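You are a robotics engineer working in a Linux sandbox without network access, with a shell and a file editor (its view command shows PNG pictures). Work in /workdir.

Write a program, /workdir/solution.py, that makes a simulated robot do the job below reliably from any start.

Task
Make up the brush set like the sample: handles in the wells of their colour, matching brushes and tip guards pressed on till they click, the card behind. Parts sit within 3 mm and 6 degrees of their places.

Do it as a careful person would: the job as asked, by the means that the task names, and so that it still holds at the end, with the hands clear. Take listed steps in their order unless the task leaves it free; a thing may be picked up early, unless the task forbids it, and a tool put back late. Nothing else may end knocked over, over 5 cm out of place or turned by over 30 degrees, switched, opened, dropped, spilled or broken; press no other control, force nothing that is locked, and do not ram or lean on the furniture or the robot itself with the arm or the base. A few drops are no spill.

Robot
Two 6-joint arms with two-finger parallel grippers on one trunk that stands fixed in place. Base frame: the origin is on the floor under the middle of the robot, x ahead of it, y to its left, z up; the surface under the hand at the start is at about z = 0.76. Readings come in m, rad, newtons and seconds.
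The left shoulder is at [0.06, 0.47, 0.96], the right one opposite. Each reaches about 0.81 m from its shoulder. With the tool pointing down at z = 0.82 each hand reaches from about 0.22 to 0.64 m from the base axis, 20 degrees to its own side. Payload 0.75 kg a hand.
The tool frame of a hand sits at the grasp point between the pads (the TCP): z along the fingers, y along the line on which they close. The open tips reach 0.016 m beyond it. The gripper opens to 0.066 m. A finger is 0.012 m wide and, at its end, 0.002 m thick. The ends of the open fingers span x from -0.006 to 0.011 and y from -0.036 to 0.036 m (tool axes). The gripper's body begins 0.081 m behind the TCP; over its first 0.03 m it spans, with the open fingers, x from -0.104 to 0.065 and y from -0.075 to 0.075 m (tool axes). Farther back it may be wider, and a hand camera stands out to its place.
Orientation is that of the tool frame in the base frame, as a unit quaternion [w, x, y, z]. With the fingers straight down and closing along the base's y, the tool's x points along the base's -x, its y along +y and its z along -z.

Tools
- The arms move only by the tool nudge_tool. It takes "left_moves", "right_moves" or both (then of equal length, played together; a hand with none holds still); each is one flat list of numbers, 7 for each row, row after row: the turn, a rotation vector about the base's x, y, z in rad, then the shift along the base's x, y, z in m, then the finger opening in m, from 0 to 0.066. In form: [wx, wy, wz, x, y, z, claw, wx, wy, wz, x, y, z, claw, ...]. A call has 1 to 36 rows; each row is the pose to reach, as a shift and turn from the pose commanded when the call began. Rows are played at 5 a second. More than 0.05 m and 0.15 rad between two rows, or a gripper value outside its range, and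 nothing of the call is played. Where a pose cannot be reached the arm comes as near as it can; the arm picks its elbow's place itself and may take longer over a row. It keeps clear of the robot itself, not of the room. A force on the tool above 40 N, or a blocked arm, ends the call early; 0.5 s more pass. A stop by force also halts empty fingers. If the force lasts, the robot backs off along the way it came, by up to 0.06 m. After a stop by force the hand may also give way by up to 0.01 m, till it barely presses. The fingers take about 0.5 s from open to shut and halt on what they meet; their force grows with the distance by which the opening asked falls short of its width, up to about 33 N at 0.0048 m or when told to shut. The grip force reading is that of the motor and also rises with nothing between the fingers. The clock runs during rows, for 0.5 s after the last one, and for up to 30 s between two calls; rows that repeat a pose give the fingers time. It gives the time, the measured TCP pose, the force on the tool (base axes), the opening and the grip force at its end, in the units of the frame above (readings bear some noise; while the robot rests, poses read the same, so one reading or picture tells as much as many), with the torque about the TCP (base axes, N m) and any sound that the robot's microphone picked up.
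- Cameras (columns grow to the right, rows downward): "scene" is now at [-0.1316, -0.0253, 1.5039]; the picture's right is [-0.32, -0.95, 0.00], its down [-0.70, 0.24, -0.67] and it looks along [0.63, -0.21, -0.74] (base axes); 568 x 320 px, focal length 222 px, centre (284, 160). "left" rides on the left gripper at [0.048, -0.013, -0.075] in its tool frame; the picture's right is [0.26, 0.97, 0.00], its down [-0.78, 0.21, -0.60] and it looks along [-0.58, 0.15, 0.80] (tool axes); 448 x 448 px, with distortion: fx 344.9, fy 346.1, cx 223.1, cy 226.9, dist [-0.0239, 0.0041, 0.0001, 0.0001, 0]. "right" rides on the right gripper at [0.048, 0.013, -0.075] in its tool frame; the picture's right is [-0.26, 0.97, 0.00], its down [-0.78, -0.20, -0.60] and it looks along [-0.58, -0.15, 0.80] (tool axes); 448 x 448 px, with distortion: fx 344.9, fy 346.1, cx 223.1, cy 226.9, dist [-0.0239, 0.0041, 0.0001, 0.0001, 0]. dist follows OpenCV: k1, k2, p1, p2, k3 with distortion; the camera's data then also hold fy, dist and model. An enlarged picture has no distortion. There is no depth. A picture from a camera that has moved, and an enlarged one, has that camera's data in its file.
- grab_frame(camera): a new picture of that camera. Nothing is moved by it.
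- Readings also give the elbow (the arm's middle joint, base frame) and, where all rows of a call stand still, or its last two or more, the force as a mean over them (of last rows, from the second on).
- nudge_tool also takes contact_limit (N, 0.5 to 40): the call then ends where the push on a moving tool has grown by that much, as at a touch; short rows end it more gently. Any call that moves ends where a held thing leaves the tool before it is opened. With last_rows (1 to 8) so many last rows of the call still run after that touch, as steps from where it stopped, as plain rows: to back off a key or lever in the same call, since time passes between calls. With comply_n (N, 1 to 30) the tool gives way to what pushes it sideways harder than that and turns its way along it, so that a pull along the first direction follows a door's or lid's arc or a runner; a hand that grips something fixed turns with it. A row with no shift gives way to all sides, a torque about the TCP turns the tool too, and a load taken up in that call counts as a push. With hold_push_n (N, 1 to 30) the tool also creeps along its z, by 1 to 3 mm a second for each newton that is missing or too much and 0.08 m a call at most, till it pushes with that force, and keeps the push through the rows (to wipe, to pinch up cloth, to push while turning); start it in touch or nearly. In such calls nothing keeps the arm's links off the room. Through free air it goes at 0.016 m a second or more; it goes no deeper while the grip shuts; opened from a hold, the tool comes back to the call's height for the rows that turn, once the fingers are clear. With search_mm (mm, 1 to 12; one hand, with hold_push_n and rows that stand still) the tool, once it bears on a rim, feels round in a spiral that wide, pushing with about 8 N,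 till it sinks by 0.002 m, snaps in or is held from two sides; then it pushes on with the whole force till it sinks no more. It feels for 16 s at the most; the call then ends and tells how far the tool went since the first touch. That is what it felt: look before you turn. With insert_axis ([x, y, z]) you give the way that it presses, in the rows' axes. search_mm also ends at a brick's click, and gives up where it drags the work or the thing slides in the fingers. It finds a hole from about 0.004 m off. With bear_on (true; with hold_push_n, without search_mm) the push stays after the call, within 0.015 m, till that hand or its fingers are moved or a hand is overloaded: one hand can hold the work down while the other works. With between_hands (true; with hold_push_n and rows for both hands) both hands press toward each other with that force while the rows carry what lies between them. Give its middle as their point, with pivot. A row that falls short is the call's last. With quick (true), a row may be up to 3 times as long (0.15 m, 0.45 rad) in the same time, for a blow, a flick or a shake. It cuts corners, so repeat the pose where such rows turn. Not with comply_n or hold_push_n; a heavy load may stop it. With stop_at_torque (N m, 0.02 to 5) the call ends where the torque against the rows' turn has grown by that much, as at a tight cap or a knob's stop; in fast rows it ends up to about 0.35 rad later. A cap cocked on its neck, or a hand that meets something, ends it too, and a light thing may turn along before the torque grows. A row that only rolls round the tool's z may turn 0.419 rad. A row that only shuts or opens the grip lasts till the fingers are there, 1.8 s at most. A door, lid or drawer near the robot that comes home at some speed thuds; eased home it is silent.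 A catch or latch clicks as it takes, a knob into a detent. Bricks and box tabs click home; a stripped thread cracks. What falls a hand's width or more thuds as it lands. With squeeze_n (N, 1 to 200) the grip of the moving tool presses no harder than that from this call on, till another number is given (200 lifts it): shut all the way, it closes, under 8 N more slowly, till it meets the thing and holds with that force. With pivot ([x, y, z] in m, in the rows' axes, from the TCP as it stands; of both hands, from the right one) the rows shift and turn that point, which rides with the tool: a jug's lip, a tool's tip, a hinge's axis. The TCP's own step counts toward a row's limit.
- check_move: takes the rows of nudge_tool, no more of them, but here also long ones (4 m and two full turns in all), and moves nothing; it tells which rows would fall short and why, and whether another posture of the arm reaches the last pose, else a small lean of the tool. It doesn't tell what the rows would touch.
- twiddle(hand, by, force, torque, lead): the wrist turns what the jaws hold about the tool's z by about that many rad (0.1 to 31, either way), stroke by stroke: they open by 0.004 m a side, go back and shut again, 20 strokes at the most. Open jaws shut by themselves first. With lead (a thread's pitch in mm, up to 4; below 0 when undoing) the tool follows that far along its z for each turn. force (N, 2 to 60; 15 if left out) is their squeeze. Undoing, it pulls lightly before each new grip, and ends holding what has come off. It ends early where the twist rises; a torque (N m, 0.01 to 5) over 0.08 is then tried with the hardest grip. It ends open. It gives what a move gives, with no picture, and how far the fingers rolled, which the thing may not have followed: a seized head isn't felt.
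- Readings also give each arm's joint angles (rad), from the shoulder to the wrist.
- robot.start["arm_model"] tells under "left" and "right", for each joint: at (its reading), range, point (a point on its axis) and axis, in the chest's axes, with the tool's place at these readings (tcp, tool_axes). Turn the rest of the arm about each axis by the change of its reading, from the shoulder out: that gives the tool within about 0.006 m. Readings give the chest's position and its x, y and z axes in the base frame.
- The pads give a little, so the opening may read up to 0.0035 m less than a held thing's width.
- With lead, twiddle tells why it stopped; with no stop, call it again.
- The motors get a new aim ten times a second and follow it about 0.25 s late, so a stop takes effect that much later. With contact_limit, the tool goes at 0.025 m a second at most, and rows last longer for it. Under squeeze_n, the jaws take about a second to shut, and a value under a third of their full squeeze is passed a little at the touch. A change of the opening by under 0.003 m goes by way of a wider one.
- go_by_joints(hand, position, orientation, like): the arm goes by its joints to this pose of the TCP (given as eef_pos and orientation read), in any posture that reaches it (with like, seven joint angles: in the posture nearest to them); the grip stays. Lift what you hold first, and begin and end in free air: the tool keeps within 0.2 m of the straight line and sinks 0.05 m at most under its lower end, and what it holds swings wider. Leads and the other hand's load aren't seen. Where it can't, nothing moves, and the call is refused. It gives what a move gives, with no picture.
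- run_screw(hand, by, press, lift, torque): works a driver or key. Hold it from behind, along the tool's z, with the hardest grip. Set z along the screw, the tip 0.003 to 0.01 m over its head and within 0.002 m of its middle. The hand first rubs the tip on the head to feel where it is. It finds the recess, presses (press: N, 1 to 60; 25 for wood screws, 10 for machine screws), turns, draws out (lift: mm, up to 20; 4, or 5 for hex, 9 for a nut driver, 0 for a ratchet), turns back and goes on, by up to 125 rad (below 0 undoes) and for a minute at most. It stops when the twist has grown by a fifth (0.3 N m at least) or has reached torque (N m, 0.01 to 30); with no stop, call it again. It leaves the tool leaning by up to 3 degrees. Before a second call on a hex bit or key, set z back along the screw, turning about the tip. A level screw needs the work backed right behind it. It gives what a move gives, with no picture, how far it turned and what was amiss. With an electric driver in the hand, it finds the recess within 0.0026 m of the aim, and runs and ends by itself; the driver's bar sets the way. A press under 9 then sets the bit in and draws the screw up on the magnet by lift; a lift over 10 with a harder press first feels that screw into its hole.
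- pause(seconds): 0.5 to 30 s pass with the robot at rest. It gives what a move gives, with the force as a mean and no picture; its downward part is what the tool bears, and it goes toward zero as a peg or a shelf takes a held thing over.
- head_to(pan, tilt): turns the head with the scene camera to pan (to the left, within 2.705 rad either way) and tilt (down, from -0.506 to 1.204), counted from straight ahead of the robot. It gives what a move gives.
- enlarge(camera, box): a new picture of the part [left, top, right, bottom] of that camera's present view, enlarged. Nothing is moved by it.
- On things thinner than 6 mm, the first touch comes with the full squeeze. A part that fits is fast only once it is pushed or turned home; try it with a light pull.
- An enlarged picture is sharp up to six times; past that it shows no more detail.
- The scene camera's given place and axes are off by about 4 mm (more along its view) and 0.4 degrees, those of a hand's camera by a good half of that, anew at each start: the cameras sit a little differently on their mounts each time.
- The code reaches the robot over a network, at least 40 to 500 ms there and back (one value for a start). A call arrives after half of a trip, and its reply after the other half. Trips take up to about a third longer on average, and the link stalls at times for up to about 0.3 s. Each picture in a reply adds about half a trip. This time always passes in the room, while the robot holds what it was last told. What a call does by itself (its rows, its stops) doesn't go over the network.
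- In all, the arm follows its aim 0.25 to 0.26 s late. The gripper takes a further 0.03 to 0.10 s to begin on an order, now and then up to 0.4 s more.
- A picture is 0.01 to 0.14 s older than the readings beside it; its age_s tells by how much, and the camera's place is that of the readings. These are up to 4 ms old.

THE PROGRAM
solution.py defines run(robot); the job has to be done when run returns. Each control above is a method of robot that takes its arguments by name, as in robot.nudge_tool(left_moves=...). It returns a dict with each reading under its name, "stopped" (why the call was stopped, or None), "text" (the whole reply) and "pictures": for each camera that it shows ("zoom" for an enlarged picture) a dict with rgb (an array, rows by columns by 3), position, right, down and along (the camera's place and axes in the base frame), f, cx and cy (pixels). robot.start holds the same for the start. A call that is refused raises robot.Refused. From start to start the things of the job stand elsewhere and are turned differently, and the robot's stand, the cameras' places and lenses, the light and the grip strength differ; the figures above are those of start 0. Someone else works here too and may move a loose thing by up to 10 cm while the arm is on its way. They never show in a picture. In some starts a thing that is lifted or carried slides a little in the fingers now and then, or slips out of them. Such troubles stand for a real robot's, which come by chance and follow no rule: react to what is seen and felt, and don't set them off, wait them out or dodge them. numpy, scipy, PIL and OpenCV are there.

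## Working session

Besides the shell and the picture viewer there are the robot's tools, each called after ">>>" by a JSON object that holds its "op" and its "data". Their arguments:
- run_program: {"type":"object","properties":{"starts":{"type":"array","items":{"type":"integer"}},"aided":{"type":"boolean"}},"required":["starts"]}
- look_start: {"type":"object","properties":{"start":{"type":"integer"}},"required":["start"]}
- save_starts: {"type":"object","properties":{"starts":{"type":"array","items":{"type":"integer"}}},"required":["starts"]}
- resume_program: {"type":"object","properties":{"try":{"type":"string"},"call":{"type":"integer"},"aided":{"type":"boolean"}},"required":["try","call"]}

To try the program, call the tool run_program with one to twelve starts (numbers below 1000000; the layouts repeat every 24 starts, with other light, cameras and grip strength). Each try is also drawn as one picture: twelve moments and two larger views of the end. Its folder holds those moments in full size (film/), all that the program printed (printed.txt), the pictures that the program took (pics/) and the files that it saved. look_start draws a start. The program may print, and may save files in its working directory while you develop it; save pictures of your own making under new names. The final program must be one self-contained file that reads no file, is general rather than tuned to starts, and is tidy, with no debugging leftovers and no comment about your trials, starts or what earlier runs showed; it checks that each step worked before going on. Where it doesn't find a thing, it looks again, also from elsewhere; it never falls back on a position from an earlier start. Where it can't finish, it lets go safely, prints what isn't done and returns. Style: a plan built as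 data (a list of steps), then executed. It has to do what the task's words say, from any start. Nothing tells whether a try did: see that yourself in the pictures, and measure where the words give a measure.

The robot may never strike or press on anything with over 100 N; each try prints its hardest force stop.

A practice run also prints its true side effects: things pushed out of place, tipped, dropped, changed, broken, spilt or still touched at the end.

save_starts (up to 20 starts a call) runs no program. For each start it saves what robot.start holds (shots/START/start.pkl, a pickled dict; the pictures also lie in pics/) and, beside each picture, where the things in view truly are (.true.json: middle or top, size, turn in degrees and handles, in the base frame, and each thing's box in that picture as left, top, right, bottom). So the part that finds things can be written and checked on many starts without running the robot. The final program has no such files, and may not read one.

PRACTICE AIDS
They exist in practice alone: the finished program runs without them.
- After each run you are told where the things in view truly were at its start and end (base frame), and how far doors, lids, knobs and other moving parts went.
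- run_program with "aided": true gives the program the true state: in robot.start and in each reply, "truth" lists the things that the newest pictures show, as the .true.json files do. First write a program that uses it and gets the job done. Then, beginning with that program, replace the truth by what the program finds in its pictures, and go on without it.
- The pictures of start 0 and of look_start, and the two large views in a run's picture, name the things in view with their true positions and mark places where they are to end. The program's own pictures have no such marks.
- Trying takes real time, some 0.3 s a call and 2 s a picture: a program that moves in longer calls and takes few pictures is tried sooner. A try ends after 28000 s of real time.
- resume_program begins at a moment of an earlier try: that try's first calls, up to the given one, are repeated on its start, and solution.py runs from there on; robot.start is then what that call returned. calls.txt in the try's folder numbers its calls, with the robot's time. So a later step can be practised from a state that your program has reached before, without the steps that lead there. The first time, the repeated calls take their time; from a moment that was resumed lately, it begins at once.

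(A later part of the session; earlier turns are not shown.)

```bash
cd /workdir; for d in runs/018_* runs/019_*; do echo $d; grep -E "card (\(|seen|corners)|  set |#[0-9]+ set " $d/log.txt | tail -11 | sed -E 's/^ *[0-9.]+ #[0-9]+ +//; s/ e \[.*F/ F/; s/ off \[.*//' | cut -c1-110 | grep -E "seen|\(5, 6, 2.5|\(5, -2.5|\(5, -2,|-14|-21|corners" | head -9; done 2>&1 | head -150
```

```text
runs/018_start26
card (5, 6, 2.5, 5) [-0.00386697  0.00641209  0.0021116 ] F [-1.1,-3.1,2.7]
card (5, -2.5, 2.5, 5) [-0.00388942  0.00124283  0.00045177] F [-0.2,-4.5,2.3]
card (5, -2, -7, 5) [-0.00359139  0.00094223 -0.00843845] F [-0.8,-2.6,3.0]
card (-2, 0, -14, 2.5) [ 0.00036729  0.00209507 -0.01255436] F [1.7,-0.9,-2.7]
card (-1.5, 0, -21.0, 0) [ 0.00064217  0.00135828 -0.01873237] F [-0.4,-3.4,1.3]
card seen [0.0,-0.1,0.1,0.2,-0.1,0.0] off seat [0.6,1.8,2.4,-0.1,-0.1,-0.3]
card (-1.5, 0, -21.0, 0) [ 0.00085043  0.00104115 -0.02138435] F [-0.2,-2.8,3.1]
card corners [-1.0,-1.1]
runs/018_start27
card (5, 6, 2.5, 5) [-2.83968757e-03  6.94701104e-03  9.96008010e-05] F [-1.7,-3.2,3.0]
card (5, -2.5, 2.5, 5) [-3.00095557e-03 -6.22919459e-05 -1.48141314e-04] F [-1.4,-4.6,1.9]
card (5, -2, -7, 5) [-0.00483897 -0.0003778  -0.00855895] F [-1.1,-3.6,1.9]
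card (-2, 0, -14, 2.5) [ 0.00148426  0.00093666 -0.012978  ] F [-0.6,-2.0,-1.2]
card (-1.5, 0, -21.0, 0) [ 0.0019482   0.00068344 -0.01949664] F [-1.3,-3.8,2.2]
card seen [-1.2,-0.1,0.7,0.2,1.0,-0.0] off seat [0.8,0.7,2.2,-0.0,1.0,-0.1]
card (-1.5, 0, -21.0, 0) [ 0.00118324  0.00073526 -0.02228717] F [-0.3,-0.3,-3.8]
card corners [-0.6,-0.6]
runs/018_start28
runs/018_start29
card (5, 6, 2.5, 5) [-2.15777371e-03  5.66836818e-03  3.68027459e-05] F [-0.5,-2.8,5.0]
card (5, -2.5, 2.5, 5) [-0.00100455 -0.00165161 -0.00012205] F [-1.1,-3.9,1.6]
card (5, -2, -7, 5) [-0.00179234 -0.0019616  -0.00998183] F [-1.9,-4.0,3.6]
card (-2, 0, -14, 2.5) [ 0.00101454 -0.00103361 -0.0120881 ] F [1.4,-2.0,-1.7]
card (-1.5, 0, -21.0, 0) [ 0.00129733 -0.0008811  -0.01872012] F [0.2,-0.7,-2.7]
card seen [-1.3,-0.1,1.2,0.2,1.0,-0.0] off seat [-0.0,-0.7,4.1,-0.0,1.5,-0.2]
card (-1.5, 0, -21.0, 0) [ 0.00021854 -0.00083357 -0.02141038] F [-0.8,-0.2,-4.2]
card corners [0.0,-0.5]
runs/018_start30
card (5, 6, 2.5, 5) [-0.00203363  0.00499332  0.0031528 ] F [-0.7,-1.4,1.8]
card (5, -2.5, 2.5, 5) [-0.0043048   0.00036443  0.00208483] F [-2.5,-9.1,1.4]
card (5, -2, -7, 5) [-4.39364250e-03  3.07585721e-05 -5.81761165e-03] F [-1.5,-1.0,3.2]
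card (-2, 0, -14, 2.5) [ 0.00081144  0.00116603 -0.01539902] F [2.0,7.0,-4.1]
card (-1.5, 0, -21.0, 0) [ 0.00151208  0.00028121 -0.02127611] F [1.8,8.9,-2.7]
card seen [0.1,0.0,-0.5,0.0,-0.0,-0.0] off seat [1.6,0.7,-1.1,0.0,-0.3,-0.2]
card (-1.5, 0, -21.0, 0) [ 0.00117066  0.00044693 -0.02165382] F [1.1,5.7,-3.4]
card corners [-1.8,-1.9]
runs/018_start31
runs/018_start33
card (5, 6, 2.5, 5) [-0.00553409  0.00064626 -0.0009195 ] F [-0.8,-0.3,7.0]
card (5, -2.5, 2.5, 5) [-0.00515295 -0.00344385 -0.00221566] F [-1.1,-3.2,2.7]
card (5, -2, -7, 5) [-0.0055224  -0.00293994 -0.01017111] F [-2.0,-1.8,3.6]
card (-2, 0, -14, 2.5) [-0.0005929  -0.0027396  -0.01271555] F [0.9,-0.8,-6.6]
card (-1.5, 0, -21.0, 0) [-0.00032119 -0.00293851 -0.02085467] F [-1.6,-2.4,0.4]
card seen [-0.7,0.0,1.2,-0.0,0.6,-0.0] off seat [-1.0,-3.0,1.2,0.0,0.5,0.0]
card (-1.5, 0, -21.0, 0) [-0.00060658 -0.00191081 -0.02088392] F [3.9,5.7,-7.1]
card corners [-0.9,-1.2]
runs/018_start41
card (5, 6, 2.5, 5) [-0.00461987  0.00492338  0.00173999] F [-4.8,0.0,2.6]
card (5, -2.5, 2.5, 5) [-0.00418327 -0.00070539  0.00025758] F [8.3,0.9,-6.2]
card (5, -2, -7, 5) [-0.00472573 -0.00015954 -0.00789201] F [-3.9,0.3,3.5]
card (-2, 0, -14, 2.5) [-0.00068652 -0.00043036 -0.015995  ] F [2.2,2.7,-1.3]
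card (-1.5, 0, -21.0, 0) [ 1.39850617e-04 -4.00868119e-05 -2.21348820e-02] F [3.9,1.7,-2.8]
card seen [-0.3,-0.2,0.5,0.2,0.2,0.1] off seat [-0.1,-0.7,-0.5,0.5,0.3,0.4]
card (-1.5, 0, -21.0, 0) [ 2.51058164e-05  9.92775948e-05 -2.15796952e-02] F [0.5,0.6,-3.5]
card corners [-0.1,-0.7]
runs/019_start32
card seen [4.9,-1.1,-0.5,-0.8,-0.3,0.0] off seat [6.9,19.2,44.4,-1.1,-0.4,-0.4]
card (5, 6, 2.5, 5) [-3.8  6.6  1.7] F [-0.8,-2.1,1.8]
card (5, -2.5, 2.5, 5) [-4.5  0.4  1.2] F [-2.4,-7.5,0.9]
card (5, -2, -7, 5) [-5.   0.2 -7.6] F [-1.4,-0.9,2.6]
card (-2, 0, -14, 2.5) [  0.9   1.1 -15.4] F [2.5,8.1,-4.6]
card (-1.5, 0, -21.0, 0) [  1.5   1.2 -21.6] F [1.6,6.8,-3.6]
card seen [-0.1,0.0,-0.3,0.0,0.1,-0.0] off seat [1.5,1.7,-1.1,0.2,-0.1,-0.3]
card (-1.5, 0, -21.0, 0) [  1.4   0.8 -21.9] F [1.5,6.7,-3.5]
card corners [-1.3,-1.5]
runs/019_start34
card seen [-0.8,3.2,-1.4,0.0,-0.6,1.6] off seat [-2.9,23.3,40.9,-0.0,-0.4,1.6]
card (5, 6, 2.5, 5) [3.  6.1 0.6] F [0.2,1.3,3.2]
card (5, -2.5, 2.5, 5) [ 1.  -0.1 -0.3] F [-4.6,-2.8,0.1]
card (5, -2, -7, 5) [ 3.2 -0.7 -7.9] F [0.4,0.8,3.0]
card (-2, 0, -14, 2.5) [ -0.3   1.  -12.7] F [-2.5,-1.2,0.9]
card (-1.5, 0, -21.0, 0) [ -0.9   0.7 -20.8] F [-2.7,-2.7,0.7]
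card seen [2.8,0.1,2.1,-0.1,-1.6,0.1] off seat [1.9,1.1,2.5,-0.3,-1.7,0.3]
card (-1.5, 0, -21.0, 0) [  1.2   0.7 -20.6] F [-0.2,0.7,-1.1]
card corners [-2.0,-1.7]
runs/019_start35
card seen [-4.1,3.1,-1.6,-0.1,1.5,0.6] off seat [-6.5,22.4,40.6,-0.2,1.8,0.6]
card (5, 6, 2.5, 5) [2.4 7.4 2.3] F [0.4,-0.1,2.4]
card (5, -2.5, 2.5, 5) [2.7 1.5 0.7] F [-5.7,-2.9,0.2]
card (5, -2, -7, 5) [ 3.6  0.4 -7. ] F [1.1,0.9,2.5]
card (-2, 0, -14, 2.5) [  1.6   1.9 -12. ] F [-3.4,1.2,2.1]
card (-1.5, 0, -21.0, 0) [  1.3   1.2 -19.4] F [-3.4,0.3,3.1]
card seen [2.0,0.1,1.6,-0.1,-1.2,0.0] off seat [3.3,1.9,3.4,-0.7,-1.4,0.5]
card (-1.5, 0, -21.0, 0) [  3.1   1.  -21.2] F [-3.4,-0.9,1.6]
card corners [-1.2,-0.7]
runs/019_start36
card seen [2.2,-2.8,-1.4,0.1,-0.4,1.1] off seat [1.4,19.7,39.7,0.2,-0.0,1.3]
card (5, 6, 2.5, 5) [3.7 5.2 1.2] F [0.1,-0.1,1.2]
card (5, -2.5, 2.5, 5) [3.5 2.7 0.5] F [-6.9,-1.8,1.8]
card (5, -2, -7, 5) [ 4.2  2.3 -8.3] F [-1.1,-1.2,2.7]
card (-2, 0, -14, 2.5) [  0.    3.6 -14.1] F [-0.3,1.0,-2.9]
card (-1.5, 0, -21.0, 0) [ -0.1   2.6 -20.9] F [0.1,0.1,-1.0]
card seen [0.4,0.0,0.7,-0.0,-0.2,0.0] off seat [0.3,2.8,0.7,0.3,-0.1,0.2]
card (-1.5, 0, -21.0, 0) [  0.1   3.1 -21.1] F [-1.4,-0.1,-1.3]
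card corners [-0.8,-0.7]
runs/019_start38
card seen [-1.8,2.3,-0.3,-0.2,-0.1,1.1] off seat [-4.1,25.9,40.3,0.0,0.3,1.2]
card (5, 6, 2.5, 5) [1.8 6.4 1.5] F [-0.5,0.6,1.3]
card (5, -2.5, 2.5, 5) [ 2.2 -2.1  1.5] F [0.4,6.3,-4.0]
card (5, -2, -7, 5) [ 2.9 -1.9 -9.7] F [0.1,0.4,2.2]
card (-2, 0, -14, 2.5) [ -1.   -1.6 -16.3] F [1.4,-3.6,2.2]
card (-1.5, 0, -21.0, 0) [ -1.5  -1.1 -21.8] F [-1.9,-4.1,5.0]
card seen [2.6,0.1,1.7,-0.1,-1.5,0.0] off seat [1.1,-1.0,0.7,-0.2,-1.4,0.1]
card (-1.5, 0, -21.0, 0) [  0.4  -0.8 -21.8] F [0.9,1.1,-5.1]
card corners [-1.2,-1.3]
runs/019_start39
card seen [-12.0,0.1,-8.2,0.6,7.7,0.3] off seat [-14.1,19.8,36.0,0.3,8.0,0.2]
card (5, 6, 2.5, 5) [2.6 6.8 0.8] F [-2.9,-0.1,1.6]
card (5, -2.5, 2.5, 5) [ 4.  -0.4  3.2] F [-8.9,-2.6,0.2]
card (5, -2, -7, 5) [ 3.9 -1.3 -6.7] F [-1.9,-1.4,1.5]
card (-2, 0, -14, 2.5) [ -0.7  -0.3 -14.7] F [9.5,3.3,-1.8]
card (-1.5, 0, -21.0, 0) [ -1.2   0.3 -22.2] F [8.9,3.2,-2.9]
card seen [0.1,0.0,1.1,-0.1,-0.1,0.1] off seat [-1.2,0.5,-0.5,-0.1,0.2,0.2]
card (-1.5, 0, -21.0, 0) [ -1.1   0.2 -21.1] F [9.1,2.7,-1.1]
card corners [-1.1,-0.8]
runs/019_start40
card (-2, 0, -14, 2.5) [  4.1   7.5 -15.5] F [-0.9,-2.9,-4.6]
card (-1.5, 0, -21.0, 0) [  3.1   7.6 -21.6] F [-0.8,-0.2,-4.7]
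card seen [0.3,-0.1,-0.1,0.2,-0.2,0.1] off seat [3.4,8.5,-1.1,0.4,-0.5,-0.6]
card (-1.5, 0, -21.0, 0) [  1.5   7.9 -19.5] F [4.9,-0.8,1.6]
card corners [-6.4,-6.4]
card corners [-9.6,-5.7]
card corners [-9.6,-4.6]
card corners [-9.7,-5.9]
card corners [-9.8,-5.5]
runs/019_start42
```

```bash
cd /workdir; ls runs/019_start40/fits | awk -F'[_.]' '$2>400 && $2<530' | tr '\n' ' '; sed -n '393,400p;487,495p' runs/019_start40/log.txt | cut -c1-200; cat dev/tile.py; cat dev/core.py
```

```text
132_404.jpg 133_405.jpg 134_405.jpg 135_405.jpg 136_407.jpg 137_416.jpg 138_419.jpg 139_426.jpg 140_433.jpg 141_440.jpg 142_457.jpg 143_458.jpg 144_458.jpg 145_458.jpg 146_462.jpg 147_463.jpg 148_463.jpg 149_463.jpg 150_480.jpg 151_481.jpg 152_481.jpg 153_481.jpg 154_483.jpg 155_494.jpg 156_497.jpg 157_504.jpg 158_511.jpg 159_519.jpg 160_524.jpg 161_527.jpg  868.4 #407 card [0.4782,-0.4063,0.7682] [-2.3,-3.5,-0.8,-0.2,0.1,-5.0]
 884.3 #411 settle right 0 [-0.5,-0.6,-1.1] [-0.8,1.8,-4.3,-6.3,-2.9,-2.2] [0.0,0.0,0.0,0.0,0.0,0.0] [1.0,-1.0,1.0,1.0,1.0,1.0]
 885.9 #412   at e [-0.9,-0.4,-0.7] w22.4 F [-4.0,3.1,2.6] 
 887.6 #413   shut e [0.2,-0.8,-0.8] w1.8 F [-2.3,1.9,4.0] 
 889.4 #414   up e [0.5,-1.1,-0.8] w1.8 F [5.9,-3.9,-6.1] 
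 889.4 #414 CHECKPOINT
 895.9 #416 set [-3.8,-1.2,-1.2,-0.6,0.1,-0.3] 0.6078
 932.3 #419 card seen [4.5,3.3,-0.6,-0.8,-5.2,0.2] off seat [4.1,19.9,39.4,-1.0,-5.8,0.3]
1085.3 #483 card [0.4762,-0.4034,0.7683] [-4.9,-1.8,-0.7,-0.0,1.8,-4.3]
1101.2 #487 settle right 0 [-0.2,-1.2,-1.7] [-1.9,2.1,-1.8,-6.0,-8.5,-0.5] [0.0,0.0,0.0,0.0,0.0,0.0] [1.0,-1.0,1.0,1.0,1.0,1.0]
1103.3 #488 settle right 1 [-0.5,0.0,0.2] [0.1,3.1,-3.8,-3.0,4.5,4.5] [1.1,0.5,0.0,4.0,4.7,0.8] [1.0,-1.0,1.0,1.0,1.0,1.0]
1104.9 #489   at e [-0.9,-1.1,-0.2] w22.4 F [-5.0,2.0,2.8] 
1106.6 #490   shut e [0.6,-1.5,-0.9] w2.0 F [2.1,-1.2,1.8] 
1108.5 #491   up e [-0.3,-1.5,-0.8] w1.8 F [6.2,-4.0,-4.8] 
1108.5 #491 CHECKPOINT
1115.8 #494 set [-5.6,0.3,-1.0,-0.4,0.3,-1.2] 0.6382
1145.0 #497 card seen [-0.2,-2.3,-7.0,0.3,-4.6,0.4] off seat [1.7,14.2,32.3,-0.0,-5.1,0.7]
import sys
from PIL import Image, ImageDraw
def tile(out,files,cols=3,w=600):
    ims=[Image.open(f).convert('RGB') for f in files]
    ims=[i.resize((w,int(i.height*w/i.width)),Image.BICUBIC) for i in ims]
    h=max(i.height for i in ims); rows=(len(ims)+cols-1)//cols
    c=Image.new('RGB',(min(cols,len(ims))*w,rows*h))
    for k,i in enumerate(ims):
        ImageDraw.Draw(i).text((3,3),files[k].split('/')[-1],fill=(255,255,0))
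        c.paste(i,((k%cols)*w,(k//cols)*h))
    c.save(out)
if __name__=='__main__':
    tile('/workdir/v.png',sys.argv[3:],int(sys.argv[1]),int(sys.argv[2]))
import glob,pickle,json,sys,time
for _f in sorted(glob.glob('/workdir/src/[a-y]_*.py')): exec(compile(open(_f).read(),_f,'exec'))
np.set_printoptions(linewidth=200,suppress=True,precision=4)
class Fake:
    def __init__(s,n): s.start=pickle.load(open(f'/workdir/shots/{n}/start.pkl','rb'))
def truth(s):
    T={}
    for c in('scene','left','right'):
        for t in json.load(open(f'/workdir/shots/{s}/pics/000_{c}.true.json'))['things']: T[t['name']]=t
    return T
```

```bash
cd /workdir; F=runs/019_start40/fits; python3 dev/tile.py 3 560 $F/137_416.jpg $F/138_419.jpg $F/155_494.jpg $F/156_497.jpg $F/158_511.jpg $F/159_519.jpg
```

```text
(no output)
```

View /workdir/v.png

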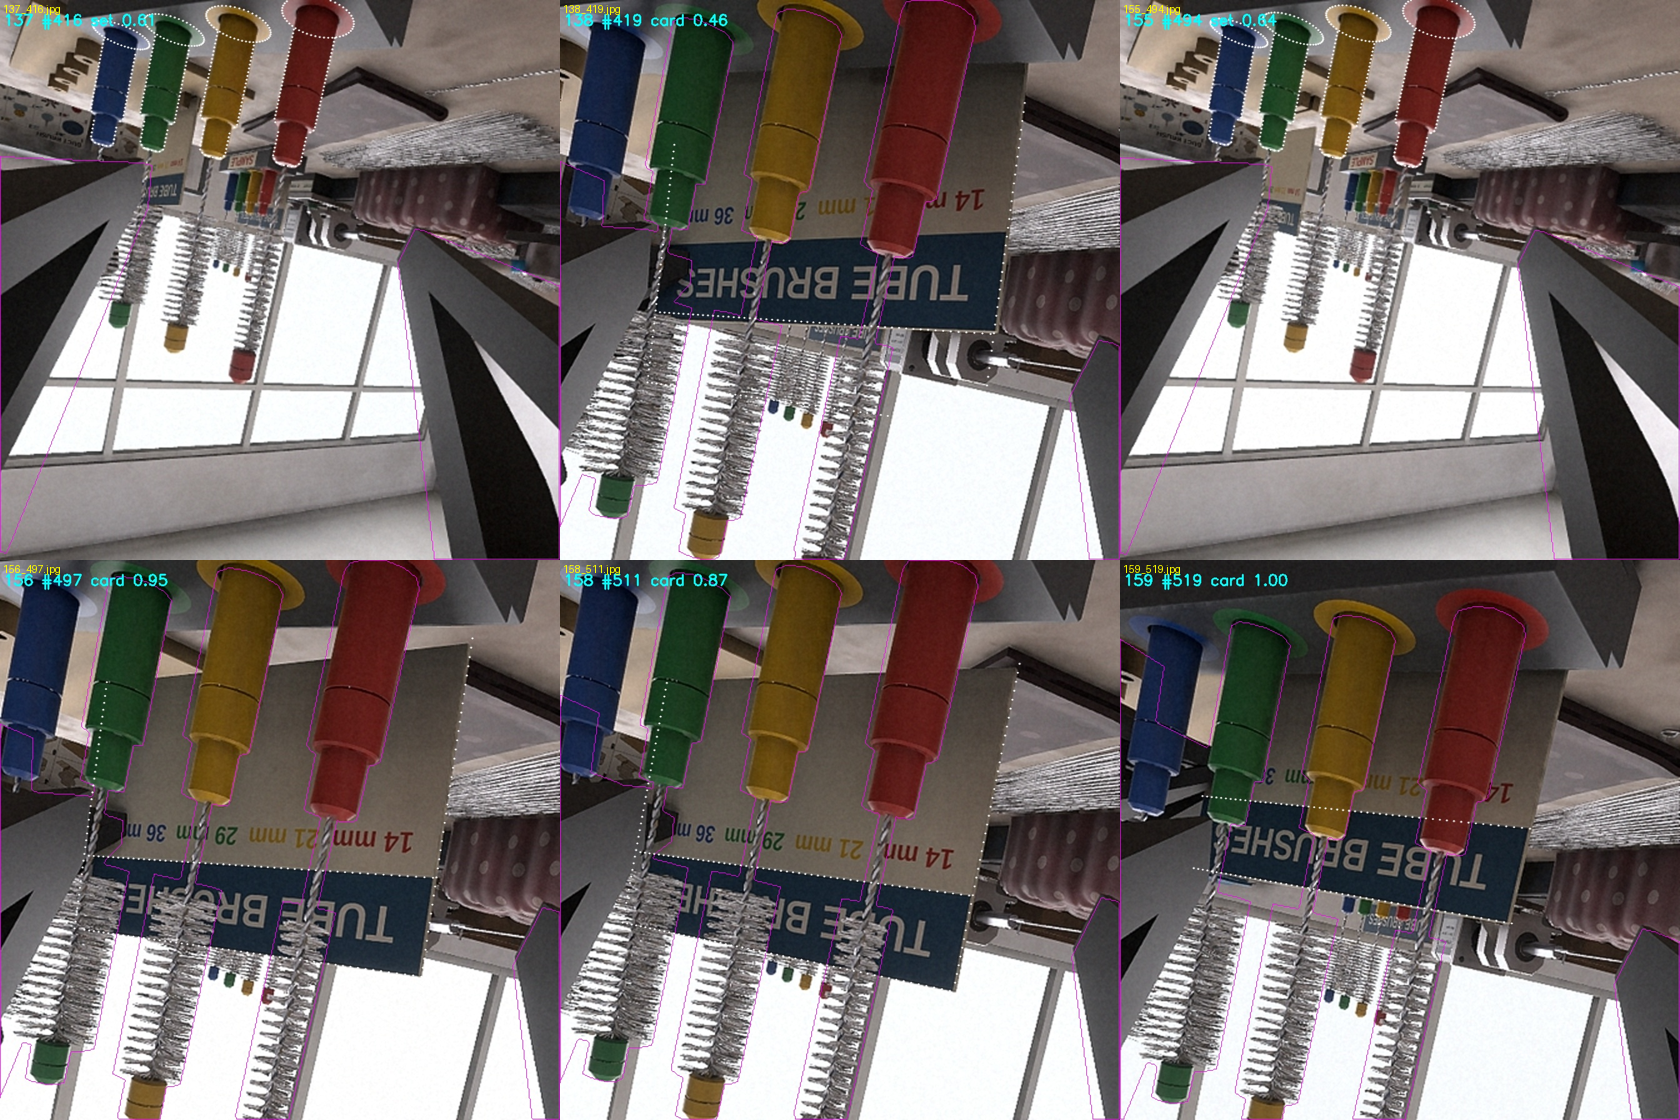

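```bash
cd /workdir; ls runs/019_start40 | tr '\n' ' '; echo; cat runs/019_start40/printed.txt | tail -5; for d in runs/018_* runs/019_*; do echo $d $(grep -E "#[0-9]+ set " $d/log.txt | tail -3 | sed -E 's/^ *[0-9.]+ #//' ); done; grep -E "#[0-9]+ (set|stand) " runs/019_start40/log.txt | cut -c1-100 | head -40
```

```text
calls.txt ck_0.pkl ck_120.pkl ck_138.pkl ck_163.pkl ck_169.pkl ck_192.pkl ck_217.pkl ck_251.pkl ck_276.pkl ck_282.pkl ck_29.pkl ck_309.pkl ck_33.pkl ck_337.pkl ck_366.pkl ck_396.pkl ck_414.pkl ck_448.pkl ck_458.pkl ck_463.pkl ck_474.pkl ck_491.pkl ck_528.pkl ck_537.pkl ck_546.pkl ck_555.pkl ck_564.pkl ck_57.pkl ck_573.pkl ck_582.pkl ck_591.pkl ck_600.pkl ck_609.pkl ck_618.pkl ck_627.pkl ck_89.pkl film film.png fits log.txt pics printed.txt raw solution.py 
the card is not where it should be
no hand can bring the card to the slot
the card is not where it should be
the card is not where it should be
not done: stand the card in the slot behind them
runs/018_start26 362 set [0.0,-1.0,0.5,0.2,-0.4,0.2] 0.5594 373 set [-0.6,-0.6,0.8,0.2,0.2,-0.3] 0.5489 395 set [-0.3,-1.1,0.8,0.2,-0.4,0.2] 0.5391
runs/018_start27 382 set [-1.6,-0.5,0.4,-0.1,-0.3,-0.0] 0.5117 393 set [0.4,0.7,0.6,0.3,-0.1,0.4] 0.6088 415 set [-1.6,-0.6,0.4,-0.2,-0.3,-0.1] 0.5088
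runs/018_start28 482 set [0.5,0.4,-1.0,0.2,-0.1,0.1] 0.8324 514 set [0.5,0.4,-1.0,0.2,-0.1,0.1] 0.8324 546 set [0.5,0.4,-0.9,0.2,-0.1,0.1] 0.8295
runs/018_start29 406 set [-1.0,1.2,0.0,-0.3,-0.0,0.1] 0.6243 408 set [-0.2,-0.2,1.1,-0.4,0.2,-0.5] 0.6787 436 set [-1.3,1.2,0.3,-0.3,0.0,0.1] 0.6029
runs/018_start30 836 set [0.6,-1.8,0.8,-0.2,0.0,0.1] 0.7143 847 set [2.2,-1.1,1.0,-0.5,0.7,-0.1] 0.7265 869 set [-4.7,0.9,0.1,-0.0,0.1,-0.4] 0.4971
runs/018_start31 492 set [0.6,0.1,0.1,0.0,0.1,-0.2] 0.07514 496 set [0.8,-0.2,0.4,0.1,-0.0,-0.8] 0.06936 500 set [0.5,-0.4,0.0,0.1,0.1,-0.3] 0.06377
runs/018_start33 386 set [0.4,0.6,-0.6,-0.1,0.0,-0.2] 0.8035 396 set [1.3,2.2,-1.3,-0.3,-0.2,0.5] 0.6288 443 set [0.1,0.8,-0.2,-0.3,0.1,-0.2] 0.7859
runs/018_start41 463 set [0.6,-0.1,0.0,0.3,0.4,0.2] 0.78 473 set [0.7,3.1,-1.6,0.7,-0.2,0.7] 0.7347 494 set [0.3,-0.1,0.2,0.4,0.2,0.3] 0.7522
runs/019_start32 318 set [-0.8,0.4,1.1,-0.1,0.2,0.2] 0.5571 416 set [-0.6,0.3,0.7,-0.0,0.0,0.2] 0.5404 428 set [0.8,0.7,1.3,-0.7,0.0,0.5] 0.7399
runs/019_start34 364 set [1.1,-0.0,-0.9,0.4,-0.3,0.4] 0.77 404 set [0.9,0.0,-0.7,0.4,-0.3,0.4] 0.7631 415 set [1.7,-3.0,0.2,0.0,0.0,-0.6] 0.463
runs/019_start35 455 set [1.0,-0.4,0.7,0.3,-0.5,0.1] 0.7812 465 set [1.1,-0.4,0.7,0.3,-0.5,0.1] 0.7922 479 set [-0.2,-0.6,2.5,-0.0,-0.1,-0.0] 0.7921
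runs/019_start36 284 set [-0.7,1.0,-0.7,0.1,-0.2,0.0] 0.7775 403 set [-0.8,1.0,-0.6,0.2,-0.3,0.1] 0.7668 414 set [-0.5,3.1,-0.3,0.8,0.0,0.2] 0.8105
runs/019_start38 357 set [0.3,-1.0,0.2,-0.5,-0.1,-0.1] 0.6585 397 set [0.2,-1.0,0.3,-0.5,-0.1,-0.1] 0.6667 408 set [0.7,-0.3,0.9,-0.2,0.0,-0.0] 0.5252
runs/019_start39 360 set [-0.8,-0.1,-1.1,-0.3,0.4,0.0] 0.6811 401 set [-0.8,-0.1,-1.1,-0.2,0.4,0.0] 0.6735 413 set [-0.5,1.7,-2.4,0.3,0.3,-0.0] 0.683
runs/019_start40 462 set [-2.4,0.7,1.0,-0.8,-0.0,-1.6] 0.7868 480 set [-2.2,0.7,0.8,-0.8,-0.0,-1.6] 0.7842 494 set [-5.6,0.3,-1.0,-0.4,0.3,-1.2] 0.6382
runs/019_start42 383 set [-1.6,0.1,-0.2,-0.1,0.1,0.9] 0.9948 412 set [-2.0,-1.2,0.0,-0.1,0.0,0.8] 1 441 set [-2.2,-1.0,0.0,-0.2,0.0,0.8] 1
   6.6 #7 stand score 3.45
   6.6 #8 set [-0.5,-1.2,-0.4,-0.1,0.5,1.1] 1
  61.1 #32 stand score 3.416
  61.1 #33 set [-0.1,-0.0,0.1,0.2,0.3,-0.1] 1
  91.9 #44 stand [-0.6,-0.2,-0.1,0.2,0.1,-0.0] 0.9968
 146.6 #70 stand [0.3,0.4,0.8,0.3,0.0,0.1] 0.9778
 162.1 #78 stand [-0.2,0.6,-0.1,-0.3,0.0,0.1] 1
 208.9 #101 stand [0.8,-1.6,0.0,-0.2,-0.2,-0.2] 0.9953
 302.9 #151 stand [-0.6,1.6,-0.6,0.1,0.0,0.1] 0.964
 326.8 #167 stand score 3.148
 326.8 #168 set [-0.2,-0.2,0.5,-0.6,-0.5,-0.1] 0.7772
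 566.2 #280 stand score 3.148
 566.2 #281 set [-0.5,-0.1,0.7,-0.9,0.0,-0.4] 0.7751
 853.2 #403 stand score 3.146
 853.2 #404 set [-0.7,-0.1,1.0,-0.8,-0.0,-0.4] 0.7804
 895.9 #416 set [-3.8,-1.2,-1.2,-0.6,0.1,-0.3] 0.6078
1025.3 #456 stand score 3.113
1025.3 #457 set [-2.3,0.7,0.9,-0.8,-0.0,-1.6] 0.7816
1025.3 #461 stand score 3.118
1025.3 #462 set [-2.4,0.7,1.0,-0.8,-0.0,-1.6] 0.7868
1071.8 #479 stand score 3.117
1071.8 #480 set [-2.2,0.7,0.8,-0.8,-0.0,-1.6] 0.7842
1115.8 #494 set [-5.6,0.3,-1.0,-0.4,0.3,-1.2] 0.6382
```

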